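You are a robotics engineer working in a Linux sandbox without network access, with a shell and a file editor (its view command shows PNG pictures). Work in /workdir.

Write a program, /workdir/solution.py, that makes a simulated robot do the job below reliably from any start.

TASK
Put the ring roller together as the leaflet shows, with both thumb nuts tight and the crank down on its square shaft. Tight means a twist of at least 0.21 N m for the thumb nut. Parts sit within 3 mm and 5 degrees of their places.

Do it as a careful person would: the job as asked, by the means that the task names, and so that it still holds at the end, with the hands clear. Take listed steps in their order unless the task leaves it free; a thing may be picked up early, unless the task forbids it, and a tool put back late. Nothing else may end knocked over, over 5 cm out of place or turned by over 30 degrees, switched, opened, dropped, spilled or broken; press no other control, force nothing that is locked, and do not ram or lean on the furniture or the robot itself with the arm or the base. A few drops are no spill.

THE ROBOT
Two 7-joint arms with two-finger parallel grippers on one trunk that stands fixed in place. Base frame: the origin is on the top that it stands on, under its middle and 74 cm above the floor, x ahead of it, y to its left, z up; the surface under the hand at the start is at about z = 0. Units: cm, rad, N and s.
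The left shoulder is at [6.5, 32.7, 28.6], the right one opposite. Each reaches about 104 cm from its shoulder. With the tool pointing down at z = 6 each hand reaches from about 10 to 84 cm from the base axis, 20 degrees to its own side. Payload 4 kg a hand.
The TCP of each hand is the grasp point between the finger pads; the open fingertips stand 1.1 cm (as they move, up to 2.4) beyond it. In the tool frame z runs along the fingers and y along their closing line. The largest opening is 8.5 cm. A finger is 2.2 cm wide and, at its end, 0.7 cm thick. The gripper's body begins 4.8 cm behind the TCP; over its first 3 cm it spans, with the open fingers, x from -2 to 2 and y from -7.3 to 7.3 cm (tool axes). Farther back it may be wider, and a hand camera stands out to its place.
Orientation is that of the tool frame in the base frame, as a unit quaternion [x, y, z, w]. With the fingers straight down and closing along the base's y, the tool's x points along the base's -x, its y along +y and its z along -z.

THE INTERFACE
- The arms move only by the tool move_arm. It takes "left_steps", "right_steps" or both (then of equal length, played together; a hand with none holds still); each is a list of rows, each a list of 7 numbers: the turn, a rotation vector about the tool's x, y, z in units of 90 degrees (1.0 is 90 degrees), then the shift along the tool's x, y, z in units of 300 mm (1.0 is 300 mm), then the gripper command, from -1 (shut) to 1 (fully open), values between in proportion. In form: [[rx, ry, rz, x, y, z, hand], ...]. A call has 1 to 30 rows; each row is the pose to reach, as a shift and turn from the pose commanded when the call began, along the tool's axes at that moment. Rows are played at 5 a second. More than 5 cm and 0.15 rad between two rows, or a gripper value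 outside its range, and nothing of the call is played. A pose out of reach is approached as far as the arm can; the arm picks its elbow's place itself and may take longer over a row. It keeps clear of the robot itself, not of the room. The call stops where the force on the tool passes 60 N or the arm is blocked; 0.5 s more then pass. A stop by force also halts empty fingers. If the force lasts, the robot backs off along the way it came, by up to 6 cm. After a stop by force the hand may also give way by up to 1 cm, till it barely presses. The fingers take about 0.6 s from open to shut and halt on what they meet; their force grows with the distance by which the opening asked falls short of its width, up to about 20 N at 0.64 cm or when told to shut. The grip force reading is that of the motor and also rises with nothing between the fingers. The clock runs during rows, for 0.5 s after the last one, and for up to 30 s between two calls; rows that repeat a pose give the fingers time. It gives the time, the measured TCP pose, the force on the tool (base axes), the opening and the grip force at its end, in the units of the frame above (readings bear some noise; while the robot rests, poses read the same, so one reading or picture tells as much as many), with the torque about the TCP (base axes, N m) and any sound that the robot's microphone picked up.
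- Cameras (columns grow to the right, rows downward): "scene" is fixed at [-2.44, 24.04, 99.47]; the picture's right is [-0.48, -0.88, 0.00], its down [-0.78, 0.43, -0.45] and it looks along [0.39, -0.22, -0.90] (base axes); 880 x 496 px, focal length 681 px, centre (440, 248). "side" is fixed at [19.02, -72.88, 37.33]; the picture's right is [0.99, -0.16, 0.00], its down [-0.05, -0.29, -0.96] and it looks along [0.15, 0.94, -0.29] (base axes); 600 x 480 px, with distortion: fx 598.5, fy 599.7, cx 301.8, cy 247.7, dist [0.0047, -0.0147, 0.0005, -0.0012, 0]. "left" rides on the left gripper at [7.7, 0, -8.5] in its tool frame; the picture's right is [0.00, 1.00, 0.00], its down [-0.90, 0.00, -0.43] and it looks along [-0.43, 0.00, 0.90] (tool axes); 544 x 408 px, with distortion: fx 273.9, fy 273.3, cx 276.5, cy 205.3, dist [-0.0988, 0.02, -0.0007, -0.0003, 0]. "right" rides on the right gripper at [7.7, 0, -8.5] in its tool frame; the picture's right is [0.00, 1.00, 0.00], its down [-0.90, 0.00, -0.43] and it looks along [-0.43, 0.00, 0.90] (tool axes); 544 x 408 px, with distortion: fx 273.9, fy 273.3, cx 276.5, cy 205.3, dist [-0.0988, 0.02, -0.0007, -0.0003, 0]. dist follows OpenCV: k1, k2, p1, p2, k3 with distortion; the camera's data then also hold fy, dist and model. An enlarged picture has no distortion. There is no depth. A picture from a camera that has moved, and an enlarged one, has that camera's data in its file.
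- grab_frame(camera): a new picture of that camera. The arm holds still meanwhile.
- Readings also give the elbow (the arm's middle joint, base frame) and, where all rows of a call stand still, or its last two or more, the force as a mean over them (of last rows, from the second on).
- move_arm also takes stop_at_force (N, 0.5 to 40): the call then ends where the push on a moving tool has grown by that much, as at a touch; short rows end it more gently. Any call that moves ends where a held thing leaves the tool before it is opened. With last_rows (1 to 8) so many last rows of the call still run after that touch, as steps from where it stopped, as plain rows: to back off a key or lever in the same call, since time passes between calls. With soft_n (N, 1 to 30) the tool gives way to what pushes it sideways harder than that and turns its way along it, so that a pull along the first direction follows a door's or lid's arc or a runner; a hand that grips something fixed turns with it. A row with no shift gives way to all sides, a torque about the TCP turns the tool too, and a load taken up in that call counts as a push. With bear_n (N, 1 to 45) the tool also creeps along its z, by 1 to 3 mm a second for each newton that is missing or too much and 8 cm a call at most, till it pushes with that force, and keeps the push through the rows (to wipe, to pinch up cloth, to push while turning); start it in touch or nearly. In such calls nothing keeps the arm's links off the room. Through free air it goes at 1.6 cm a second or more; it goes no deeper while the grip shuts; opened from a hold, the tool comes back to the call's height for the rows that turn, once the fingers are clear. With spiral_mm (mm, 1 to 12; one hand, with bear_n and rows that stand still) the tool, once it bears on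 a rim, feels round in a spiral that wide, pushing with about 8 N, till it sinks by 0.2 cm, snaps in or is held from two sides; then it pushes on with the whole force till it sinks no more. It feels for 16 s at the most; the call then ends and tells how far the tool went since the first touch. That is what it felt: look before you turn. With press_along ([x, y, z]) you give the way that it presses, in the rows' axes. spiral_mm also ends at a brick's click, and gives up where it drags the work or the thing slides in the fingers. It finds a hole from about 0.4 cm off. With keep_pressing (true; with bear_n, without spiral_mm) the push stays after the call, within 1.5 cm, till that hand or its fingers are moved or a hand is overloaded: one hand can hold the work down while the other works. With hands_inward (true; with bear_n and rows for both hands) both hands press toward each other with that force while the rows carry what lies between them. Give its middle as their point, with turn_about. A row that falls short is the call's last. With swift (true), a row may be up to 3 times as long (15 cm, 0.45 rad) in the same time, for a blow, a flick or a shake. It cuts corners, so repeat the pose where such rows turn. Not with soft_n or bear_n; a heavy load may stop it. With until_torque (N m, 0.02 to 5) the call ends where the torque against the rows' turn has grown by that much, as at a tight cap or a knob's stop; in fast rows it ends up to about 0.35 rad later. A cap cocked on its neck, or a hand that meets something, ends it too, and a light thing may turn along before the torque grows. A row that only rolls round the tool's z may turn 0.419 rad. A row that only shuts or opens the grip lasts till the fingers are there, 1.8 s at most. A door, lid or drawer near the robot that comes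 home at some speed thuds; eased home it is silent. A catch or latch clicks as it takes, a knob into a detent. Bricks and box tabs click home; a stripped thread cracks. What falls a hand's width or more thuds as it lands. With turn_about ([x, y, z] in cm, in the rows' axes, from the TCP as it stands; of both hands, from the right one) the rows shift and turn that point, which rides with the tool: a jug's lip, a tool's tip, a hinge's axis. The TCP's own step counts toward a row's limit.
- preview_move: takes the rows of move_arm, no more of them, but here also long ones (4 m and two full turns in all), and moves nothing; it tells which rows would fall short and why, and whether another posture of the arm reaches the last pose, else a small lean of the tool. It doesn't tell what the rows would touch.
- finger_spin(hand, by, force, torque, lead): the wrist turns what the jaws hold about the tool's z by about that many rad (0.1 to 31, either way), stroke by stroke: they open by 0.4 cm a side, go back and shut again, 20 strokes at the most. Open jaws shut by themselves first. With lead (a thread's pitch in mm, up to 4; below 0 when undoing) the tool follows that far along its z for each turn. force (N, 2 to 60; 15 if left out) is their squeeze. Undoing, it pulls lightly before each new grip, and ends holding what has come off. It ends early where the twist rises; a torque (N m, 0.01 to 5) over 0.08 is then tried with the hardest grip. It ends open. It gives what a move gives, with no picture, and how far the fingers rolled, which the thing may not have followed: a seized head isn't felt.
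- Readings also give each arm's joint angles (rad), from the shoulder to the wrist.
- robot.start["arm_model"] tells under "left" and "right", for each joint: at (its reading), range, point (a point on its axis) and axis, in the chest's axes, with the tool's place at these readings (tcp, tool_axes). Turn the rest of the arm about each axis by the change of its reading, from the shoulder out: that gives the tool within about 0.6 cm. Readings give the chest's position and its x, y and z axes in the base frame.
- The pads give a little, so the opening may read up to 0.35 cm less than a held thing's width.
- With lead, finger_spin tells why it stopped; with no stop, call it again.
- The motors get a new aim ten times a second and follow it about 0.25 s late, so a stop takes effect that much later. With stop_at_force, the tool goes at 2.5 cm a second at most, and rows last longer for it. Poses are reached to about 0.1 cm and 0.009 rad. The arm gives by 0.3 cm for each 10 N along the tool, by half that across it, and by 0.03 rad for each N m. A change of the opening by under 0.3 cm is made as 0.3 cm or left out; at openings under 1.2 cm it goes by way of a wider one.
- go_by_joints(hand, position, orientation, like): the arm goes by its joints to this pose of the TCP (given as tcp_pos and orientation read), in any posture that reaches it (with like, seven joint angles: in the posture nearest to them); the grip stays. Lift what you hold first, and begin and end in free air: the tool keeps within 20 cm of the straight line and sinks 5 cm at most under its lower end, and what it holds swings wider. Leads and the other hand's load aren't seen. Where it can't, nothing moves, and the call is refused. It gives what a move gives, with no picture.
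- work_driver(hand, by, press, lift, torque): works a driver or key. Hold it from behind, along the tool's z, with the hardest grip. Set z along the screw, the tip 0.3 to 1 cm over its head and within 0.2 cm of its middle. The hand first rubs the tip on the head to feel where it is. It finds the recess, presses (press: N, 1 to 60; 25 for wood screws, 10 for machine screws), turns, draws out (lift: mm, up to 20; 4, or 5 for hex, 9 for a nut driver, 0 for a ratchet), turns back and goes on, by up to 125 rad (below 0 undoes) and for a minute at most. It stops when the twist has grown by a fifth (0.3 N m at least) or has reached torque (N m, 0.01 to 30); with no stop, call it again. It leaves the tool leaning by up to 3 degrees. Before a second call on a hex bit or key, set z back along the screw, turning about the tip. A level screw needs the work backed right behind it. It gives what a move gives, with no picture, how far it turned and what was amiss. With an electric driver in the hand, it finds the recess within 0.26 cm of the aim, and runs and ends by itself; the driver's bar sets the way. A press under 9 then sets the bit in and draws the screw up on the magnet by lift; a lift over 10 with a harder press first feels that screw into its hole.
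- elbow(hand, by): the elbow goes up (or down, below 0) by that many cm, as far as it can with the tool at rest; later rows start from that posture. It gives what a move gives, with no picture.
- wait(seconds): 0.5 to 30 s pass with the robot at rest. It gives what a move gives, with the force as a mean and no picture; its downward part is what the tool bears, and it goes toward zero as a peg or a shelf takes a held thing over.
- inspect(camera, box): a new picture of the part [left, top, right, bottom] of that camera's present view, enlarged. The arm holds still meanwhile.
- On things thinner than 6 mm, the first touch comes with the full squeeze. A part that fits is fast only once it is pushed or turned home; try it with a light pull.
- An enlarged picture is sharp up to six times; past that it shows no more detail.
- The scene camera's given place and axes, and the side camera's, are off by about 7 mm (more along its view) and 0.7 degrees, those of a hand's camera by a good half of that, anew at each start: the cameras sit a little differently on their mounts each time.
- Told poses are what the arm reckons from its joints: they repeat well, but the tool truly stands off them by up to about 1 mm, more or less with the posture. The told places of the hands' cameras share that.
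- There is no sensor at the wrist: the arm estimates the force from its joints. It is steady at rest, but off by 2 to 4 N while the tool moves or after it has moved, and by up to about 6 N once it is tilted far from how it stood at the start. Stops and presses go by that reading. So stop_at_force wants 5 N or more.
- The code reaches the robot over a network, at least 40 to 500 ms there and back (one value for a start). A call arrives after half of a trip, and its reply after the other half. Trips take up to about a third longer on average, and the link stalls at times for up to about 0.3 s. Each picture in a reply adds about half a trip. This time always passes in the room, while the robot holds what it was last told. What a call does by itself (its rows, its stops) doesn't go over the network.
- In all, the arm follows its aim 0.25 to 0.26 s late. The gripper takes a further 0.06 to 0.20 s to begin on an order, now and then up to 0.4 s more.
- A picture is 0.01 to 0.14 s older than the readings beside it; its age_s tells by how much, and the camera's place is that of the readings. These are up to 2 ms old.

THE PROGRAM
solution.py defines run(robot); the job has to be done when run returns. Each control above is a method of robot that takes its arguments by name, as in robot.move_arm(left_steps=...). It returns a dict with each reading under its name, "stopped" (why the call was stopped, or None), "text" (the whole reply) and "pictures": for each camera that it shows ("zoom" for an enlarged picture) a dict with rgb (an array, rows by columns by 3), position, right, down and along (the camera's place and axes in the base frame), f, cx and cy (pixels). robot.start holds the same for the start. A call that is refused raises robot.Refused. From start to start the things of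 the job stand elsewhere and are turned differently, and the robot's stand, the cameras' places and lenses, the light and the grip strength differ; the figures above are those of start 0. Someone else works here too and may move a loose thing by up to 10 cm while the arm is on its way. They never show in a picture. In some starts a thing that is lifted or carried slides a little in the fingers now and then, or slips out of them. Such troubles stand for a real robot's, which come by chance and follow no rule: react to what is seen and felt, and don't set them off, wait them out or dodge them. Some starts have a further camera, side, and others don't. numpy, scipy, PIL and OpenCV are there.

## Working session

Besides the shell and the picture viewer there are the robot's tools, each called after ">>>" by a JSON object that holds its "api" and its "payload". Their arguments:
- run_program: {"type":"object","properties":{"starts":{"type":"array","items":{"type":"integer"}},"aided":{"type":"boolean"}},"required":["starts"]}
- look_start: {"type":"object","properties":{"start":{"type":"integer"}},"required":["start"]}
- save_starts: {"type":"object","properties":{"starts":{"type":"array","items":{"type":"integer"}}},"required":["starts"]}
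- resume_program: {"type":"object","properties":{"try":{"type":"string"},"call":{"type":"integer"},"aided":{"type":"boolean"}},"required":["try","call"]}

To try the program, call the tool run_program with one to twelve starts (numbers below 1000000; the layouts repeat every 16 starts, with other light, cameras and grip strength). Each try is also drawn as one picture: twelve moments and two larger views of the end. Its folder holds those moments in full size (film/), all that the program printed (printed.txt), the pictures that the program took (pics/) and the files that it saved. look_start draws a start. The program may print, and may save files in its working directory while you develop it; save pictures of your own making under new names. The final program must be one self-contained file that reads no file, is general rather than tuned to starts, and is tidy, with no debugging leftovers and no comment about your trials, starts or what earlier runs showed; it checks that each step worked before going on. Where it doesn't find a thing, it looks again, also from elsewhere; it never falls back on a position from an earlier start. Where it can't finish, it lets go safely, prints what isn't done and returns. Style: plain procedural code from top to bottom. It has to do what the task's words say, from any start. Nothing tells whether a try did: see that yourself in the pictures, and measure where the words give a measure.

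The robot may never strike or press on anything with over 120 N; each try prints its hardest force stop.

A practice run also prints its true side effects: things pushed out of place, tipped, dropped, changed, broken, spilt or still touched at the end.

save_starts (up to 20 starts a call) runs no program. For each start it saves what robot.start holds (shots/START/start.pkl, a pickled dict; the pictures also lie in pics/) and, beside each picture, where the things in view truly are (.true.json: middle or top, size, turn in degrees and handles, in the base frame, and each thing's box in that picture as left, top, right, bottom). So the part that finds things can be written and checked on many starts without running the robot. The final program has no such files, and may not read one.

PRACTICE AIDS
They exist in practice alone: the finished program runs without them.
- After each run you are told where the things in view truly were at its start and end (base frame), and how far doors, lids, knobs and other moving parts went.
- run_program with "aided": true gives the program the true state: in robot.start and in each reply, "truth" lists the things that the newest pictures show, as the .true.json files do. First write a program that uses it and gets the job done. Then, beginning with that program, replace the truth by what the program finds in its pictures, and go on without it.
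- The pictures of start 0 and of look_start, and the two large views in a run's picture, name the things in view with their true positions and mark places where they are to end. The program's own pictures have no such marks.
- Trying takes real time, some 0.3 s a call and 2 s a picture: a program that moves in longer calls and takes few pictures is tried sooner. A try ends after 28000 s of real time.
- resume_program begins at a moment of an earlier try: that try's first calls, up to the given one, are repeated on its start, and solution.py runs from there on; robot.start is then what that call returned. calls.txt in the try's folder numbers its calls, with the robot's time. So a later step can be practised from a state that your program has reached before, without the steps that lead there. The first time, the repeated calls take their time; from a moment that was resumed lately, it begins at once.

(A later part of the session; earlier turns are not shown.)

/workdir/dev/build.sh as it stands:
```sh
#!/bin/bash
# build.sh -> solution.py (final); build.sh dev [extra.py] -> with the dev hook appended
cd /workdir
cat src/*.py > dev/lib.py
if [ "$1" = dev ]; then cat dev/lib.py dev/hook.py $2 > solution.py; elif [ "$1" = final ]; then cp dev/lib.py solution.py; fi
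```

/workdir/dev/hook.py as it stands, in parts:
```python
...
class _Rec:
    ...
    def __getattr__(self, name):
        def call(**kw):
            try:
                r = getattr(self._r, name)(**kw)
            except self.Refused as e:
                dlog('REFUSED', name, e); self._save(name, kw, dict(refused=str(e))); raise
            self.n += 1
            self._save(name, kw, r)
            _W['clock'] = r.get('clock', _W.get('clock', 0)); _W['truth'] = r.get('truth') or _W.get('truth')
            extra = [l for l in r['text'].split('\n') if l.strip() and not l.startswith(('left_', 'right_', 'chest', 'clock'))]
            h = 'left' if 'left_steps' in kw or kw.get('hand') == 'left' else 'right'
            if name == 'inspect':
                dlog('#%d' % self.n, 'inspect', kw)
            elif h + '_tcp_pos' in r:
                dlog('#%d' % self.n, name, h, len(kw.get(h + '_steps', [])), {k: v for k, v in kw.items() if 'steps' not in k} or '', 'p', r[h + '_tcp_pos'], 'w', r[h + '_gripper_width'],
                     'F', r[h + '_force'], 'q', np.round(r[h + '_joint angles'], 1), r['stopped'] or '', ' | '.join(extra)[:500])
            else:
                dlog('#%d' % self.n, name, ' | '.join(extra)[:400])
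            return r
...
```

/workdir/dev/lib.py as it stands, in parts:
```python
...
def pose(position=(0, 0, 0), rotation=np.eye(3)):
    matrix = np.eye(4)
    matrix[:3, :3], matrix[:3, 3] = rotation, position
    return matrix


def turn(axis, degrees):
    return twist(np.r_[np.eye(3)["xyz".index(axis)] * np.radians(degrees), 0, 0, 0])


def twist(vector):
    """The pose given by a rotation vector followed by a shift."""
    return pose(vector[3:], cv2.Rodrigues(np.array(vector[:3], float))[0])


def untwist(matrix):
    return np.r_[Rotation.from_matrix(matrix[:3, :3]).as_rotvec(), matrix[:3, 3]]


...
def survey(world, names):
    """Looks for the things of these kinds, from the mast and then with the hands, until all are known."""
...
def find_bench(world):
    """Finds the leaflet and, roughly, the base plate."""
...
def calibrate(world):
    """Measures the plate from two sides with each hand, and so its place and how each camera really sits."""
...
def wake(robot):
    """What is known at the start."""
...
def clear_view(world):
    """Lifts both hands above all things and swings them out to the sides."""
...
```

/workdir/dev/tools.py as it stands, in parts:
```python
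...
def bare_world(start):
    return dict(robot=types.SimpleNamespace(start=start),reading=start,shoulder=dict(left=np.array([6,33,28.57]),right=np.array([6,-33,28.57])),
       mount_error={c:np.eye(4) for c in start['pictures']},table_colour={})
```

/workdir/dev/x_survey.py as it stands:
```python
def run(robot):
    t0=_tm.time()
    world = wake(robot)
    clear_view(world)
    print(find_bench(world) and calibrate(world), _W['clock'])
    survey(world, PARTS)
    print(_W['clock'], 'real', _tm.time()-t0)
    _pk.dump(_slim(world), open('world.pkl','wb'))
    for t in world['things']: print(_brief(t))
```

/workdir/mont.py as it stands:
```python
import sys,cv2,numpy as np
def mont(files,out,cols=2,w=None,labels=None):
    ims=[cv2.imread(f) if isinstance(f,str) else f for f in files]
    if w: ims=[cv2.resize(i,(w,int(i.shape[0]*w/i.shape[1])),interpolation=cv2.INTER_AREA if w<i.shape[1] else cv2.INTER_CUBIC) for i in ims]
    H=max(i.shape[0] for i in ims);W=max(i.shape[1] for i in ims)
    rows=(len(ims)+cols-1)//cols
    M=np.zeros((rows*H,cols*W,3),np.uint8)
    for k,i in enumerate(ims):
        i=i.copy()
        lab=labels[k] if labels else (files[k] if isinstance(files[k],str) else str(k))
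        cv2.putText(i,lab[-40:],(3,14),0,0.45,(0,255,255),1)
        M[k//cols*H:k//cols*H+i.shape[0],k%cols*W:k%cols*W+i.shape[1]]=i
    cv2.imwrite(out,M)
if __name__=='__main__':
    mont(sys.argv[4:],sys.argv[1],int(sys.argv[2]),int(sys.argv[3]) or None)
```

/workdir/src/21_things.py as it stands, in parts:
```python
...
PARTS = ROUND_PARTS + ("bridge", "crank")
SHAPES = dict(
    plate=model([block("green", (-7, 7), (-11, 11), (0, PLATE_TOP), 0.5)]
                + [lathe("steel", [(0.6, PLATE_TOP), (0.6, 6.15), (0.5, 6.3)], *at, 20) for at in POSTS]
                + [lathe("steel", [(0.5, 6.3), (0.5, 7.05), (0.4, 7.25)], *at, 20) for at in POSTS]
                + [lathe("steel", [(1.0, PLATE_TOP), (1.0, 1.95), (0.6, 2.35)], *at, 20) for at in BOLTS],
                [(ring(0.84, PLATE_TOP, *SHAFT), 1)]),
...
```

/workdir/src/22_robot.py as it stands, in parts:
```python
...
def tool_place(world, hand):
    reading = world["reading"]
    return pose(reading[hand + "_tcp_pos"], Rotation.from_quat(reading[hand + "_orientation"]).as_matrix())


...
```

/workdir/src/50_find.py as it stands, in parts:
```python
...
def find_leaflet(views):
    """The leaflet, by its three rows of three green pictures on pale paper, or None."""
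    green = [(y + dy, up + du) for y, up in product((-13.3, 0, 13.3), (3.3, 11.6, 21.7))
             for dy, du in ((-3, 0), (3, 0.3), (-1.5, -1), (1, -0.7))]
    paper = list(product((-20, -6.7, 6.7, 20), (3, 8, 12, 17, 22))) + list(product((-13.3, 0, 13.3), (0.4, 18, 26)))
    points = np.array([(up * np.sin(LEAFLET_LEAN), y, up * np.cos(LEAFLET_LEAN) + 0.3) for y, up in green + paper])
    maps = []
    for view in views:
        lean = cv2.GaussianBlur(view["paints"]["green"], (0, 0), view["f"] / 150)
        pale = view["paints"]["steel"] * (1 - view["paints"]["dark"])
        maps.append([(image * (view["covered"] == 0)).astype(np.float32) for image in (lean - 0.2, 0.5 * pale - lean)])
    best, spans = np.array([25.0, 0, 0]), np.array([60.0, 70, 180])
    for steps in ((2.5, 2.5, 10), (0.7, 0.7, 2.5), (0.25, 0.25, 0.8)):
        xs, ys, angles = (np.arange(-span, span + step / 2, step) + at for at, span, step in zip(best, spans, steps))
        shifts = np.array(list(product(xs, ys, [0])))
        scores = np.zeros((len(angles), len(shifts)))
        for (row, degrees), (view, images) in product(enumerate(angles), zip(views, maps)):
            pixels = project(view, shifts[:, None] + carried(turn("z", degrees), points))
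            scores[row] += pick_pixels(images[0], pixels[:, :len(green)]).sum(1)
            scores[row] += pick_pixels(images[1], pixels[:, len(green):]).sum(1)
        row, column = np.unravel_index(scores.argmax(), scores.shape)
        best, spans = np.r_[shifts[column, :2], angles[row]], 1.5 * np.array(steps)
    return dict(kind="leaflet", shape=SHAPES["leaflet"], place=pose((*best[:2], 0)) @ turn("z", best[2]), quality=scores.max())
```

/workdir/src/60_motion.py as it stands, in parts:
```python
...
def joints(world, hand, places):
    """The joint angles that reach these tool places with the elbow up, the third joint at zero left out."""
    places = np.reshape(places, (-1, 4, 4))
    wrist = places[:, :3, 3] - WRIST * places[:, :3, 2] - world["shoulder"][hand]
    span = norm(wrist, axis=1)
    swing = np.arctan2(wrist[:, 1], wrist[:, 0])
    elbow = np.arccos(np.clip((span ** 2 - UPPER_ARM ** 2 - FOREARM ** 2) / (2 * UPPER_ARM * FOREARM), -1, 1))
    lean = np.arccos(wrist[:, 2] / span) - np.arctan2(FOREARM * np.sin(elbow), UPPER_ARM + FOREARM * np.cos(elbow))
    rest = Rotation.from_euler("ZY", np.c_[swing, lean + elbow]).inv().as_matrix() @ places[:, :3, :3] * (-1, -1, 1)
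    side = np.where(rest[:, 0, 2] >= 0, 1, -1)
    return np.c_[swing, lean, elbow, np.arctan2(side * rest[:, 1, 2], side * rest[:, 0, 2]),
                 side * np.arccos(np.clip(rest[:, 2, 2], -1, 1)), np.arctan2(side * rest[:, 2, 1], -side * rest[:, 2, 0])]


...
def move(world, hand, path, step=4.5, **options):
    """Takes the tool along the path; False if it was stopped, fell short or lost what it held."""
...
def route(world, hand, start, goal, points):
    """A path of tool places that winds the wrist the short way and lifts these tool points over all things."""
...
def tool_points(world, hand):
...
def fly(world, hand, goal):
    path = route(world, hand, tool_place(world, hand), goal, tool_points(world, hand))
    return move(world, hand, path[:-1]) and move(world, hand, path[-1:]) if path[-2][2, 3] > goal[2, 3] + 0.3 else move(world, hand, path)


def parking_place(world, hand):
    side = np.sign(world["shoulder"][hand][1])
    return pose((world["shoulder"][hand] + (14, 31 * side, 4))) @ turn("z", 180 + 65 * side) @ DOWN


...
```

```bash
cd /workdir; python3 - <<'EOF'
s=open('src/60_motion.py').read()
i=s.index('    path = route(world, hand, tool_place(world, hand), goal, tool_points(world, hand))');j=s.index('\n\n\ndef parking_place')
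s=s[:i]+'    return move(world, hand, route(world, hand, tool_place(world, hand), goal, tool_points(world, hand)))'+s[j:]
open('src/60_motion.py','w').write(s)
EOF
dev/build.sh dev dev/x_survey.py; cat > dev/t_dry.py <<'EOF'
from tools import *
st=pickle.load(open(f'/workdir/shots/{sys.argv[1]}/start.pkl','rb'))
class R:
    start=st; Refused=Exception
    def __init__(s): s.r=dict(st)
    def move_arm(s,**kw):
        h='left' if 'left_steps' in kw else 'right';rows=np.array(kw[h+'_steps']);T=tool_place(dict(reading=s.r),h);prev=np.eye(4)
        for r in rows:
            D=twist(r[:6]*np.repeat([np.pi/2,30],3));e=untwist(inv(prev)@D);assert norm(e[:3])<.15 and norm(e[3:])<5,e;prev=D
        T=T@D;s.r=dict(s.r,**{h+'_tcp_pos':T[:3,3],h+'_orientation':Rotation.from_matrix(T[:3,:3]).as_quat()},stopped=None);print(h,len(rows),T[:3,3],joints(w,h,T));return s.r
    def inspect(s,camera,box): print('inspect',camera,box);return dict(pictures=dict(zoom=st['pictures'][camera]))
w=wake(R());print(w['shoulder'],w['mount']['left']);clear_view(w);print(find_bench(w),w['plate']);t0=time.time();print(calibrate(w),time.time()-t0)
survey(w,PARTS);print(time.time()-t0)
EOF
cd dev; python3 t_dry.py 10 2>&1 | tail -50
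```

```text
{'left': array([ 5.98, 33.01, 28.57]), 'right': array([  6.  , -32.99,  28.57])} [[ 0.   -0.9  -0.43  7.56]
 [ 1.    0.    0.    0.11]
 [ 0.   -0.43  0.9  -8.58]
 [ 0.    0.    0.    1.  ]]
left 1 [41.81 19.25 33.  ] [[-0.37  0.18  1.58  0.    1.38  2.77]]
left 22 [30.75 53.25 32.7 ] [[ 0.68  0.03  1.76 -0.    1.35  0.89]]
left 10 [19.98 64.01 32.57] [[1.15 0.08 1.72 0.   1.35 0.01]]
right 1 [ 43.6  -14.71  34.04] [[ 0.45  0.26  1.45  0.    1.43 -2.69]]
right 22 [ 31.84 -51.84  33.03] [[-0.63  0.03  1.75  0.    1.36 -0.83]]
right 10 [ 20.   -63.99  32.57] [[-1.15  0.08  1.72 -0.    1.35 -0.01]]
inspect scene [0, 0, 880, 496]
True [[ 1.    0.    0.   25.52]
 [-0.    1.    0.    0.26]
 [ 0.    0.    1.    0.  ]
 [ 0.    0.    0.    1.  ]]
right 17 [27.38 -0.68 23.41] [[0.99 0.26 1.8  0.   1.08 1.51]]
inspect right [127, 52, 425, 276]
right 22 [23.97  1.05 23.41] [[ 1.09  0.26  1.8  -0.    1.08 -1.27]]
right 2 [23.66  1.21 23.41] [[ 1.09  0.26  1.8  -0.    1.08 -1.52]]
inspect right [127, 52, 425, 276]
right 22 [ 27.04 -57.09  30.6 ] [[-0.85  0.04  1.82 -0.    1.28 -0.53]]
right 6 [ 20.   -63.99  32.57] [[-1.15  0.08  1.72 -0.    1.35 -0.01]]
left 17 [27.38  1.46 23.33] [[-0.97  0.25  1.82 -0.    1.07 -1.5 ]]
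inspect left [127, 52, 425, 276]
left 22 [23.98 -0.74 23.33] [[-1.08  0.26  1.81  0.    1.07  1.28]]
left 2 [23.67 -0.94 23.33] [[-1.09  0.26  1.81  0.    1.07  1.53]]
inspect left [127, 52, 425, 276]
left 22 [26.98 57.14 30.58] [[0.85 0.04 1.82 0.   1.28 0.53]]
left 6 [19.98 64.01 32.57] [[1.15 0.08 1.72 0.   1.35 0.01]]
inspect scene [257, 172, 594, 362]
True 1.8353493213653564
inspect scene [0, 0, 880, 496]
Traceback (most recent call last):
  File "/workdir/dev/t_dry.py", line 13, in <module>
    survey(w,PARTS);print(time.time()-t0)
    ~~~~~~^^^^^^^^^
  File "/workdir/dev/lib.py", line 911, in survey
    scan(world, "scene", SMALL_PAINTS)
    ~~~~^^^^^^^^^^^^^^^^^^^^^^^^^^^^^^
  File "/workdir/dev/lib.py", line 845, in scan
    world["things"] = [thing for thing in world["things"] if thing["seated"] or thing["kind"] not in PARTS
                                                             ~~~~~^^^^^^^^^^
KeyError: 'seated'
```

```bash
cd /workdir; python3 - <<'EOF'
s=open('src/50_find.py').read()
s=s.replace('''    return dict(kind="leaflet", shape=SHAPES["leaflet"], place=pose((*best[:2], 0)) @ turn("z", best[2]), quality=scores.max())''','''    return dict(kind="leaflet", shape=SHAPES["leaflet"], place=pose((*best[:2], 0)) @ turn("z", best[2]), seated=True,
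                quality=scores.max())''')
open('src/50_find.py','w').write(s)
EOF
dev/build.sh dev dev/x_survey.py; wc -l src/*; cd dev; python3 t_dry.py 10 2>&1 | tail -5
```

```text
   18 src/00_header.py
   45 src/10_frames.py
   57 src/20_shapes.py
   69 src/21_things.py
   57 src/22_robot.py
  109 src/30_views.py
  181 src/40_fit.py
  136 src/50_find.py
  138 src/60_motion.py
  187 src/70_survey.py
  997 total
inspect scene [521, 134, 764, 271]
left 17 [22.16  2.53 32.03] [[-1.08  0.09  1.72 -0.    1.33 -1.61]]
inspect left [0, 0, 544, 408]
inspect left [0, 0, 256, 192]
5.609177112579346
```

>>> {"api": "run_program", "payload": {"starts": [1,5,12,14], "aided": true}}

```text
start 1: the program ran to its end; ended at 107 s after 67 calls; force stops 0; side effects: none; picture: runs/008_start1/film.png
truly, at the start (base frame, cm): bronze bush middle [12.6, 25.6, 1.8], turned -37.0 degrees; grooved roller middle [44.8, -0.6, 1.5], turned -71.0 degrees; bronze bush middle [39.5, 17.1, 1.8], turned -179.0 degrees; grooved roller middle [16.7, 9.9, 1.5], turned -127.0 degrees; knurled drive roller middle [16.2, -7.5, 4.5], turned -45.0 degrees; bridge plate middle [18.8, -24.8, 0.5], turned -66.0 degrees; crank middle [38.2, -18.7, 3.0], turned 153.0 degrees; thumb nut middle [45.8, 20.8, 0.8], turned -92.0 degrees; thumb nut middle [34.3, 14.6, 0.8], turned 94.0 degrees; leaflet middle [62.8, -3.3, 13.3], turned -90.0 degrees; crank rest middle [35.7, -26.2, 1.8], turned -96.0 degrees
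truly, at the end (base frame, cm): bronze bush middle [12.6, 25.6, 1.8], turned -37.0 degrees; grooved roller middle [44.8, -0.6, 1.5], turned -71.0 degrees; bronze bush middle [39.5, 17.1, 1.8], turned -179.0 degrees; grooved roller middle [16.7, 9.9, 1.5], turned -127.0 degrees; knurled drive roller middle [16.2, -7.5, 4.5], turned -45.0 degrees; bridge plate middle [18.8, -24.8, 0.5], turned -66.0 degrees; crank middle [38.2, -18.7, 3.0], turned 153.0 degrees; thumb nut middle [45.8, 20.8, 0.8], turned -92.0 degrees; thumb nut middle [34.3, 14.6, 0.8], turned 94.0 degrees
True 56.1
106.2 real 371.9696846008301
leaflet[61.4  -3.71 13.3 ] t0 h0 q23.13 s0.00
plate[31.11 -3.99  3.62] t0 h0 q0.76 s1.00
crank[ 36.91 -19.05   1.6 ] t23 h152 q0.79 s1.00
crank_rest[ 33.91 -25.98   1.73] t1 h-97 q0.50 s0.94
roller[43.06 -0.78  1.5 ] t0 h1 q0.68 s0.43
roller_rest[ 25.67 -38.69   1.09] t0 h-0 q0.80 s0.51
drive[14.81 -7.46  4.43] t0 h44 q0.61 s0.86
bush[11.4  25.52  1.75] t0 h-1 q0.84 s1.00
roller[15.4   9.81  1.49] t1 h2 q0.58 s1.00
bush[12.49 25.67  1.75] t0 h-1 q0.60 s0.79
bush[39.32 17.12  1.73] t0 h3 q0.71 s1.00
nut[34.14 14.6   0.75] t0 h0 q0.75 s1.00
nut[45.49 20.79  0.74] t0 h-0 q0.75 s1.00
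roller_rest[ 27.47 -38.99   1.1 ] t0 h0 q0.58 s0.42
bridge[ 18.73 -24.93   0.35] t0 h24 q0.74 s1.00
roller[16.26  9.67  0.87] t16 h-0 q0.60 s0.51

start 5: the program ran to its end; ended at 145 s after 92 calls; force stops 0; side effects: none; picture: runs/008_start5/film.png
truly, at the start (base frame, cm): bronze bush middle [20.7, 9.5, 1.8], turned -74.0 degrees; grooved roller middle [11.5, 44.9, 1.5], turned -75.0 degrees; bronze bush middle [14.7, 20.4, 1.8], turned -138.0 degrees; grooved roller middle [30.1, 33.7, 1.5], turned 14.0 degrees; knurled drive roller middle [40.9, -20.1, 4.5], turned 169.0 degrees; bridge plate middle [17.8, -5.1, 0.5], turned 8.0 degrees; crank middle [35.9, 22.9, 3.8], turned 147.0 degrees; thumb nut middle [27.9, 51.3, 0.8], turned -173.0 degrees; thumb nut middle [26.7, 42.1, 0.8], turned -28.0 degrees; leaflet middle [60.7, 6.0, 13.3], turned -84.0 degrees; crank rest middle [40.5, -7.5, 1.8], turned -90.0 degrees; roller rest middle [27.5, -19.0, 1.1], turned -90.0 degrees
truly, at the end (base frame, cm): bronze bush middle [20.7, 9.5, 1.8], turned -74.0 degrees; grooved roller middle [11.5, 44.9, 1.5], turned -75.0 degrees; bronze bush middle [14.7, 20.4, 1.8], turned -138.0 degrees; grooved roller middle [30.1, 33.7, 1.5], turned 14.0 degrees; knurled drive roller middle [40.9, -20.1, 4.5], turned 169.0 degrees; bridge plate middle [17.8, -5.1, 0.5], turned 8.0 degrees; crank middle [35.9, 22.9, 3.8], turned 147.0 degrees; thumb nut middle [27.9, 51.3, 0.8], turned -173.0 degrees; thumb nut middle [26.7, 42.1, 0.8], turned -28.0 degrees
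True 56.9
138.6 real 477.87915420532227
leaflet[61.66  5.87 13.31] t0 h5 q16.97 s0.00
plate[31.3  15.95  3.62] t0 h0 q0.78 s1.00
crank[36.11 22.9   3.79] t1 h147 q0.75 s1.00
nut[26.79 42.22  0.75] t0 h-0 q0.63 s0.48
roller_rest[ 27.68 -19.22   1.1 ] t0 h90 q0.76 s0.56
bush[20.74  9.45  1.75] t1 h-0 q0.81 s1.00
crank_rest[40.73 -7.68  1.72] t1 h-90 q0.77 s1.00
drive[ 41.17 -20.31   4.44] t1 h-9 q0.69 s1.00
bush[14.72 20.42  1.75] t0 h1 q0.82 s1.00
roller[30.34 33.72  1.47] t0 h1 q0.61 s0.73
roller[11.69 44.83  1.46] t0 h1 q0.58 s1.00
bridge[17.83 -5.21  0.36] t0 h98 q0.77 s1.00
nut[27.88 51.17  0.75] t0 h-1 q0.84 s1.00

start 12: the program ran to its end; ended at 67 s after 27 calls; force stops 0; side effects: none; picture: runs/008_start12/film.png
truly, at the start (base frame, cm): bronze bush middle [39.4, 16.4, 1.8], turned 14.0 degrees; grooved roller middle [25.5, 21.2, 1.5], turned -100.0 degrees; bronze bush middle [22.1, 29.0, 1.8], turned 159.0 degrees; grooved roller middle [11.0, 4.6, 1.5], turned 118.0 degrees; knurled drive roller middle [35.7, -36.7, 4.5], turned -32.0 degrees; bridge plate middle [20.0, -18.3, 0.5], turned -132.0 degrees; crank middle [16.6, -20.2, 2.9], turned -61.0 degrees; thumb nut middle [9.6, 12.5, 0.8], turned -109.0 degrees; thumb nut middle [3.9, 22.9, 0.8], turned 92.0 degrees; leaflet middle [55.4, 5.5, 13.3], turned -95.0 degrees; crank rest middle [35.5, -22.5, 1.8], turned -90.0 degrees; roller rest middle [22.5, -34.0, 1.1], turned -90.0 degrees; grease tin middle [62.0, -41.0, 4.3], turned -102.0 degrees
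truly, at the end (base frame, cm): bronze bush middle [39.4, 16.4, 1.8], turned 14.0 degrees; grooved roller middle [25.5, 21.2, 1.5], turned -100.0 degrees; bronze bush middle [22.1, 29.0, 1.8], turned 159.0 degrees; grooved roller middle [11.0, 4.6, 1.5], turned 118.0 degrees; knurled drive roller middle [35.7, -36.7, 4.5], turned -32.0 degrees; bridge plate middle [20.0, -18.3, 0.5], turned -132.0 degrees; crank middle [16.6, -20.2, 2.9], turned -61.0 degrees; thumb nut middle [9.6, 12.5, 0.8], turned -109.0 degrees; thumb nut middle [3.9, 22.9, 0.8], turned 92.0 degrees; roller rest middle [22.5, -34.0, 1.1], turned -90.0 degrees
True 61.2
61.2 real 218.11366200447083
leaflet[53.85  5.37 13.3 ] t0 h-6 q23.90 s0.00
plate[26.12  0.98  3.62] t0 h0 q0.75 s1.00
crank[ 14.98 -19.59   3.26] t2 h-61 q0.65 s1.00
bridge[ 18.67 -18.41  -1.23] t2 h-42 q0.83 s0.90
roller_rest[ 20.94 -33.56   1.09] t0 h90 q0.63 s0.62
crank_rest[ 33.74 -22.22   1.8 ] t1 h-90 q0.52 s1.00
drive[ 34.47 -36.98   2.68] t0 h67 q0.73 s1.00
bush[37.58 16.25  1.74] t0 h-2 q0.77 s1.00
nut[ 2.62 22.77  0.75] t0 h1 q0.65 s1.00
nut[ 8.29 12.52  0.75] t0 h-0 q0.76 s1.00
bush[20.66 28.75  1.75] t0 h-2 q0.84 s0.69
roller[9.54 4.74 2.45] t3 h-0 q0.70 s1.00
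roller[24.13 21.01  0.96] t4 h1 q0.66 s0.60

start 14: the program ran to its end; ended at 57 s after 28 calls; force stops 0; side effects: none; picture: runs/008_start14/film.png
truly, at the start (base frame, cm): bronze bush middle [37.8, -52.6, 1.8], turned 75.0 degrees; grooved roller middle [22.9, -45.1, 1.5], turned 81.0 degrees; bronze bush middle [19.2, -9.0, 1.8], turned -14.0 degrees; grooved roller middle [25.4, -59.1, 1.5], turned -52.0 degrees; knurled drive roller middle [6.9, -21.6, 4.5], turned 15.0 degrees; bridge plate middle [36.1, -16.3, 0.5], turned 162.0 degrees; crank middle [49.5, -26.1, 2.9], turned -35.0 degrees; thumb nut middle [12.8, -55.7, 0.8], turned -72.0 degrees; thumb nut middle [34.1, -37.2, 0.8], turned -66.0 degrees; roller rest middle [22.5, 9.0, 1.1], turned 90.0 degrees; crank rest middle [9.5, -2.5, 1.8], turned 90.0 degrees
truly, at the end (base frame, cm): bronze bush middle [37.8, -52.6, 1.8], turned 75.0 degrees; grooved roller middle [22.9, -45.1, 1.5], turned 81.0 degrees; bronze bush middle [19.2, -9.0, 1.8], turned -14.0 degrees; grooved roller middle [25.4, -59.1, 1.5], turned -52.0 degrees; knurled drive roller middle [6.9, -21.6, 4.5], turned 15.0 degrees; bridge plate middle [36.1, -16.3, 0.5], turned 162.0 degrees; crank middle [49.5, -26.1, 2.9], turned -35.0 degrees; thumb nut middle [12.8, -55.7, 0.8], turned -72.0 degrees; thumb nut middle [34.1, -37.2, 0.8], turned -66.0 degrees
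True 51.5
51.5 real 196.77428460121155
leaflet[-13.48 -28.19  13.24] t0 h-178 q12.38 s0.00
plate[ 18.71 -25.9    3.62] t0 h180 q0.81 s1.00
crank[ 49.47 -26.17   2.52] t14 h-35 q0.81 s1.00
bridge[ 36.19 -16.24   0.47] t0 h-108 q0.92 s0.90
crank_rest[ 9.52 -2.25  1.76] t0 h90 q0.71 s1.00
bush[19.2  -8.88  1.75] t0 h1 q0.89 s1.00
roller_rest[22.6   9.23  1.09] t0 h-0 q0.82 s1.00
nut[ 34.08 -37.16   0.76] t0 h1 q0.85 s1.00
bush[ 37.77 -52.61   1.75] t0 h-0 q0.87 s1.00
nut[ 12.67 -55.61   0.76] t0 h-1 q0.83 s1.00
roller[ 25.28 -59.05   1.5 ] t0 h0 q0.66 s0.90
drive[  6.8  -21.47   4.45] t0 h2 q0.76 s1.00
roller[ 22.83 -45.06   1.51] t0 h-1 q0.68 s1.00
```

```bash
cd /workdir; cut -c1-260 runs/008_start12/log.txt | head -70; grep calibrate runs/008_*/log.txt | cut -c1-400
```

```text
[   1.1] #1 move_arm left 1  p [39.58, 23.43, 35.93] w 8.52 F [0.1, 0.1, -0.4] q [-0.8  0.5 -1.6  1.6  0.5  1.6  2.3]  left joints allow a turn about the tool's z of: [1.222, -5.76]
[   6.2] #2 move_arm left 22  p [29.67, 54.6, 33.61] w 8.52 F [1.2, -1.0, 0.1] q [-1.6  0.1 -0.9  1.7  0.1  1.4  0.9]  left joints allow a turn about the tool's z of: [3.316, -3.84]
[   9.0] #3 move_arm left 10  p [19.98, 64.04, 32.59] w 8.52 F [-0.7, 0.4, -0.7] q [-1.8  0.1 -0.7  1.7  0.1  1.4 -0.1]  left joints allow a turn about the tool's z of: [4.189, -2.967]
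[  10.2] #4 move_arm right 2  p [44.32, -12.16, 33.05] w 8.52 F [3.7, 0.1, -0.8] q [ 0.1  0.4 -0.6  1.4  0.2  1.4  2.4]  right joints allow a turn about the tool's z of: [5.934, -1.396]
[  15.5] #5 move_arm right 22  p [32.34, -51.07, 32.72] w 8.52 F [0.7, -0.1, -1.3] q [-0.5  0.   0.1  1.8  0.   1.3  0.8]  right joints allow a turn about the tool's z of: [3.84, -2.269]
[  18.3] #6 move_arm right 10  p [20.16, -64.18, 32.55] w 8.52 F [2.9, 0.2, 0.5] q [-0.8  0.1  0.4  1.7 -0.   1.4  0.1]  right joints allow a turn about the tool's z of: [3.142, -2.967]
[  18.3] #7 inspect {'camera': 'scene', 'box': [0, 0, 880, 496]}
[  18.3]   <find_leaflet> cpu 0.6 leaflet[53.85  5.37 13.3 ] t0 h-6 q23.90 s0.00
[  18.3]   <measure> cpu 0.1 plate[24.68  1.03  3.41] t1 h-0 q0.75 s1.00 sp0.01
[  18.3]   <search> cpu 0.1 ['plate[24.68  1.03  3.41] t1 h-0 q0.75 s1.00']
[  25.3] #8 move_arm right 17  p [26.31, 0.0, 23.33] w 8.52 F [1.8, -0.2, -1.1] q [ 0.5  0.3 -0.6  1.8  0.2  1.1 -1.8]  right joints allow a turn about the tool's z of: [1.396, -5.76]
[  25.3] #9 inspect {'camera': 'right', 'box': [125, 51, 424, 276]}
[  25.3]   <measure> cpu 0.1 plate[25.6   1.44  3.92] t0 h0 q0.89 s1.00 sp0.02
[  31.8] #10 move_arm right 22  p [23.25, 2.05, 23.31] w 8.52 F [2.1, 1.4, 0.0] q [ 0.3  0.6 -1.4  1.8  0.7  1.3  0.6]  right joints allow a turn about the tool's z of: [4.189, -2.967]
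[  33.0] #11 move_arm right 2  p [22.96, 2.1, 23.47] w 8.52 F [2.1, 1.7, 2.1] q [ 0.3  0.7 -1.4  1.8  0.7  1.3  0.8]  right joints allow a turn about the tool's z of: [4.538, -2.793]
[  33.0] #12 inspect {'camera': 'right', 'box': [127, 51, 425, 275]}
[  33.0]   <measure> cpu 0.1 plate[26.7   0.41  3.91] t0 h-0 q0.77 s1.00 sp0.02
[  39.7] #13 move_arm right 22  p [28.22, -55.77, 30.54] w 8.52 F [1.4, 0.8, -0.5] q [-1.9  0.2 -1.2  1.8  0.2  1.3  0.4]  right joints allow a turn about the tool's z of: [3.491, -3.84]
[  41.9] #14 move_arm right 7  p [19.97, -64.07, 32.6] w 8.52 F [1.6, 0.9, -0.7] q [-2.   0.2 -1.   1.7  0.2  1.4 -0.2]  right joints allow a turn about the tool's z of: [2.967, -4.189]
[  46.2] #15 move_arm left 17  p [26.43, 2.11, 23.27] w 8.52 F [1.1, -0.1, -0.4] q [ 0.2  0.4 -1.1  1.8  0.4  1.1 -1.9]  left joints allow a turn about the tool's z of: [5.76, -1.396]
[  46.2] #16 inspect {'camera': 'left', 'box': [127, 53, 425, 277]}
[  46.2]   <measure> cpu 0.1 plate[26.09  1.46  3.94] t0 h0 q0.84 s0.98 sp0.02
[  52.0] #17 move_arm left 22  p [23.49, 0.19, 23.43] w 8.52 F [1.6, -1.3, -0.7] q [ 0.2  1.  -1.8  1.8  0.9  1.6  0.3]  left joints allow a turn about the tool's z of: [2.967, -4.189]
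[  53.2] #18 move_arm left 2  p [23.08, 0.04, 23.31] w 8.52 F [-0.1, 0.1, 0.4] q [ 0.2  1.  -1.8  1.8  1.   1.6  0.5]  left joints allow a turn about the tool's z of: [2.793, -4.363]
[  53.2] #19 inspect {'camera': 'left', 'box': [126, 52, 426, 276]}
[  53.2]   <measure> cpu 0.1 plate[26.06  0.6   3.91] t0 h0 q0.71 s1.00 sp0.02
[  59.2] #20 move_arm left 22  p [26.7, 57.34, 30.77] w 8.52 F [1.0, -1.9, 0.6] q [-1.8  0.9 -2.   1.8  0.8  1.8 -0.5]  left joints allow a turn about the tool's z of: [3.84, -3.491]
[  61.2] #21 move_arm left 6  p [19.92, 64.04, 32.64] w 8.52 F [0.1, -1.8, 0.3] q [-2.1  0.8 -1.9  1.7  0.8  1.7 -0.9]  left joints allow a turn about the tool's z of: [4.189, -2.967]
[  61.2] #22 inspect {'camera': 'scene', 'box': [311, 168, 560, 308]}
[  61.2]   <measure> cpu 0.1 plate[24.73  1.04  3.62] t0 h-0 q0.40 s1.00 sp0.00
[  61.2]   <calibrate> cpu 2.4 (True, array([26.12,  0.98,  0.  ]), np.float64(0.13567865762944703), {'scene': array([ 0., -0., -0.,  0.,  0.,  0.]), 'right': array([ 0.26,  0.24, -0.02,  0.05, -0.64, -0.04]), 'left': array([-0.4 , -0.09, -0.07,  0.41, -0.13, 
[  61.2] #23 inspect {'camera': 'scene', 'box': [0, 0, 880, 496]}
[  61.2] #24 inspect {'camera': 'scene', 'box': [450, 198, 636, 304]}
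[  61.2]   <measure> cpu 0.0 crank[ 14.89 -19.39   3.88] t1 h-61 q0.62 s1.00 sp0.01
[  61.2]   <measure> cpu 0.0 crank[ 14.98 -19.59   3.26] t2 h-61 q0.65 s1.00 sp0.30
[  61.2]   <measure> cpu 0.0 crank[ 14.03 -17.94   2.94] t14 h119 q0.39 s1.00 sp0.01
[  61.2]   <measure> cpu 0.0 crank[ 14.05 -18.     2.92] t15 h120 q0.39 s1.00 sp0.30
[  61.2]   <measure> cpu 0.0 crank[ 13.72 -17.01   6.2 ] t153 h121 q0.32 s1.00 sp0.01
[  61.2]   <measure> cpu 0.0 crank[ 13.9  -17.42   5.38] t153 h119 q0.31 s1.00 sp0.30
[  61.2]   <measure> cpu 0.0 crank[ 13.48 -16.5    6.2 ] t153 h-62 q0.30 s1.00 sp0.01
[  61.2]   <measure> cpu 0.0 crank[ 13.88 -17.49   4.88] t165 h-61 q0.48 s1.00 sp0.30
[  61.2]   <measure> cpu 0.0 bridge[ 18.48 -17.96   0.38] t1 h-42 q0.54 s0.91 sp0.01
[  61.2]   <measure> cpu 0.0 bridge[ 18.67 -18.41  -1.23] t2 h-42 q0.83 s0.90 sp0.30
[  61.2]   <measure> cpu 0.0 roller_rest[ 21.27 -33.56   1.09] t0 h-0 q0.49 s0.59 sp0.01
[  61.2]   <measure> cpu 0.0 roller_rest[ 20.94 -33.56   1.09] t0 h90 q0.63 s0.62 sp0.01
[  61.2]   <measure> cpu 0.0 crank_rest[ 20.82 -37.19   1.8 ] t0 h-82 q0.21 s0.46 sp0.01
[  61.2]   <measure> cpu 0.0 roller_rest[ 20.84 -33.5    1.1 ] t0 h42 q0.24 s0.59 sp0.01
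[  61.2]   <measure> cpu 0.0 roller[  1.88 -31.16   1.5 ] t0 h-4 q0.17 s0.58 sp0.01
[  61.2]   <measure> cpu 0.0 roller[  0.96 -30.96   2.49] t90 h-162 q0.21 s0.55 sp0.01
[  61.2]   <measure> cpu 0.0 roller[  1.22 -30.89   2.61] t85 h20 q0.24 s0.55 sp0.30
[  61.2]   <measure> cpu 0.0 roller[  0.85 -30.42   2.49] t90 h-96 q0.10 s0.57 sp0.01
[  61.2]   <measure> cpu 0.0 roller[  0.01 -30.62   2.49] t90 h-21 q0.15 s0.69 sp0.01
[  61.2]   <measure> cpu 0.0 roller[  1.23 -30.55   2.49] t90 h-52 q0.15 s0.60 sp0.01
[  61.2]   <measure> cpu 0.0 roller[31.28 -8.32  4.3 ] t90 h-117 q0.25 s0.42 sp0.01
[  61.2]   <measure> cpu 0.0 roller[31.11 -8.61  4.45] t86 h61 q0.24 s0.42 sp0.30
[  61.2]   <measure> cpu 0.0 roller[31.51 -8.65  4.3 ] t90 h108 q0.28 s0.30 sp0.01
[  61.2]   <measure> cpu 0.0 roller[31.07 -7.56  4.34] t103 h-79 q0.23 s0.47 sp0.30
[  61.2]   <measure> cpu 0.0 drive[32.87 -8.49  4.3 ] t90 h162 q0.54 s0.15 sp0.01
[  61.2]   <measure> cpu 0.1 drive[32.45 -8.39  4.74] t78 h174 q0.58 s0.15 sp0.30
[  61.2]   <measure> cpu 0.0 roller[31.04 -9.    4.29] t90 h18 q0.33 s0.32 sp0.01
[  61.2]   <measure> cpu 0.0 roller[30.88 -8.98  4.56] t83 h13 q0.31 s0.32 sp0.30
[  61.2]   <search> cpu 1.5 ['crank[ 14.98 -19.59   3.26] t2 h-61 q0.65 s1.00', 'bridge[ 18.67 -18.41  -1.23] t2 h-42 q0.83 s0.90', 'roller_rest[ 20.94 -33.56   1.09] t0 h90 q0.63 s0.62']
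[  61.2] #25 inspect {'camera': 'scene', 'box': [429, 116, 609, 217]}
[  61.2]   <measure> cpu 0.0 crank_rest[ 33.74 -22.22   1.8 ] t1 h-90 q0.52 s1.00 sp0.01
[  61.2]   <measure> cpu 0.0 drive[ 33.96 -36.23   4.37] t1 h58 q0.56 s1.00 sp0.01
[  61.2]   <measure> cpu 0.0 drive[ 34.47 -36.98   2.68] t0 h67 q0.73 s1.00 sp0.30
[  61.2]   <measure> cpu 0.0 roller[ 34.86 -37.58   1.5 ] t0 h1 q0.23 s1.00 sp0.01
[  61.2]   <measure> cpu 0.0 roller[ 35.08 -37.95   0.83] t24 h2 q0.32 s1.00 sp0.30
[  61.2]   <search> cpu 0.3 ['crank_rest[ 33.74 -22.22   1.8 ] t1 h-90 q0.52 s1.00', 'drive[ 34.47 -36.98   2.68] t0 h67 q0.73 s1.00']
[  61.2] #26 inspect {'camera': 'scene', 'box': [258, 164, 441, 268]}
runs/008_start1/log.txt:[  56.1]   <calibrate> cpu 2.5 (True, array([31.11, -3.99,  0.  ]), np.float64(0.026288691611040155), {'scene': array([ 0.,  0., -0.,  0.,  0.,  0.]), 'right': array([ 0.37,  0.39, -0.3 , -0.08, -0.16, -0.34]), 'left': array([-0.02,  0.14,  0.6 ,  0.06, -0.01,  0.65]), 'side': array([0., 0., 0., 0., 0., 0.])})
runs/008_start12/log.txt:[  61.2]   <calibrate> cpu 2.4 (True, array([26.12,  0.98,  0.  ]), np.float64(0.13567865762944703), {'scene': array([ 0., -0., -0.,  0.,  0.,  0.]), 'right': array([ 0.26,  0.24, -0.02,  0.05, -0.64, -0.04]), 'left': array([-0.4 , -0.09, -0.07,  0.41, -0.13,  0.34]), 'side': array([0., 0., 0., 0., 0., 0.])})
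runs/008_start14/log.txt:[  51.5]   <calibrate> cpu 1.4 (True, array([ 18.71, -25.9 ,   0.  ]), np.float64(179.80018464880945), {'scene': array([-0.08, -0.16, -0.35, -0.37, -0.19, -0.02]), 'right': array([ 0.05,  0.02, -0.08, -0.02,  0.07, -0.59]), 'left': array([-0.27, -0.  ,  0.09,  0.48,  0.07,  0.3 ]), 'side': array([0., 0., 0., 0., 0., 0.])})
runs/008_start5/log.txt:[  56.9]   <calibrate> cpu 2.4 (True, array([31.3 , 15.95,  0.  ]), np.float64(0.1697289207410542), {'scene': array([-0.03, -0.02, -0.07, -0.25,  1.97, -0.46]), 'right': array([ 0.48, -0.16, -0.26,  0.23, -0.22, -0.71]), 'left': array([-0.06,  0.32,  0.27,  0.14,  0.01,  0.19]), 'side': array([0., 0., 0., 0., 0., 0.])})
```

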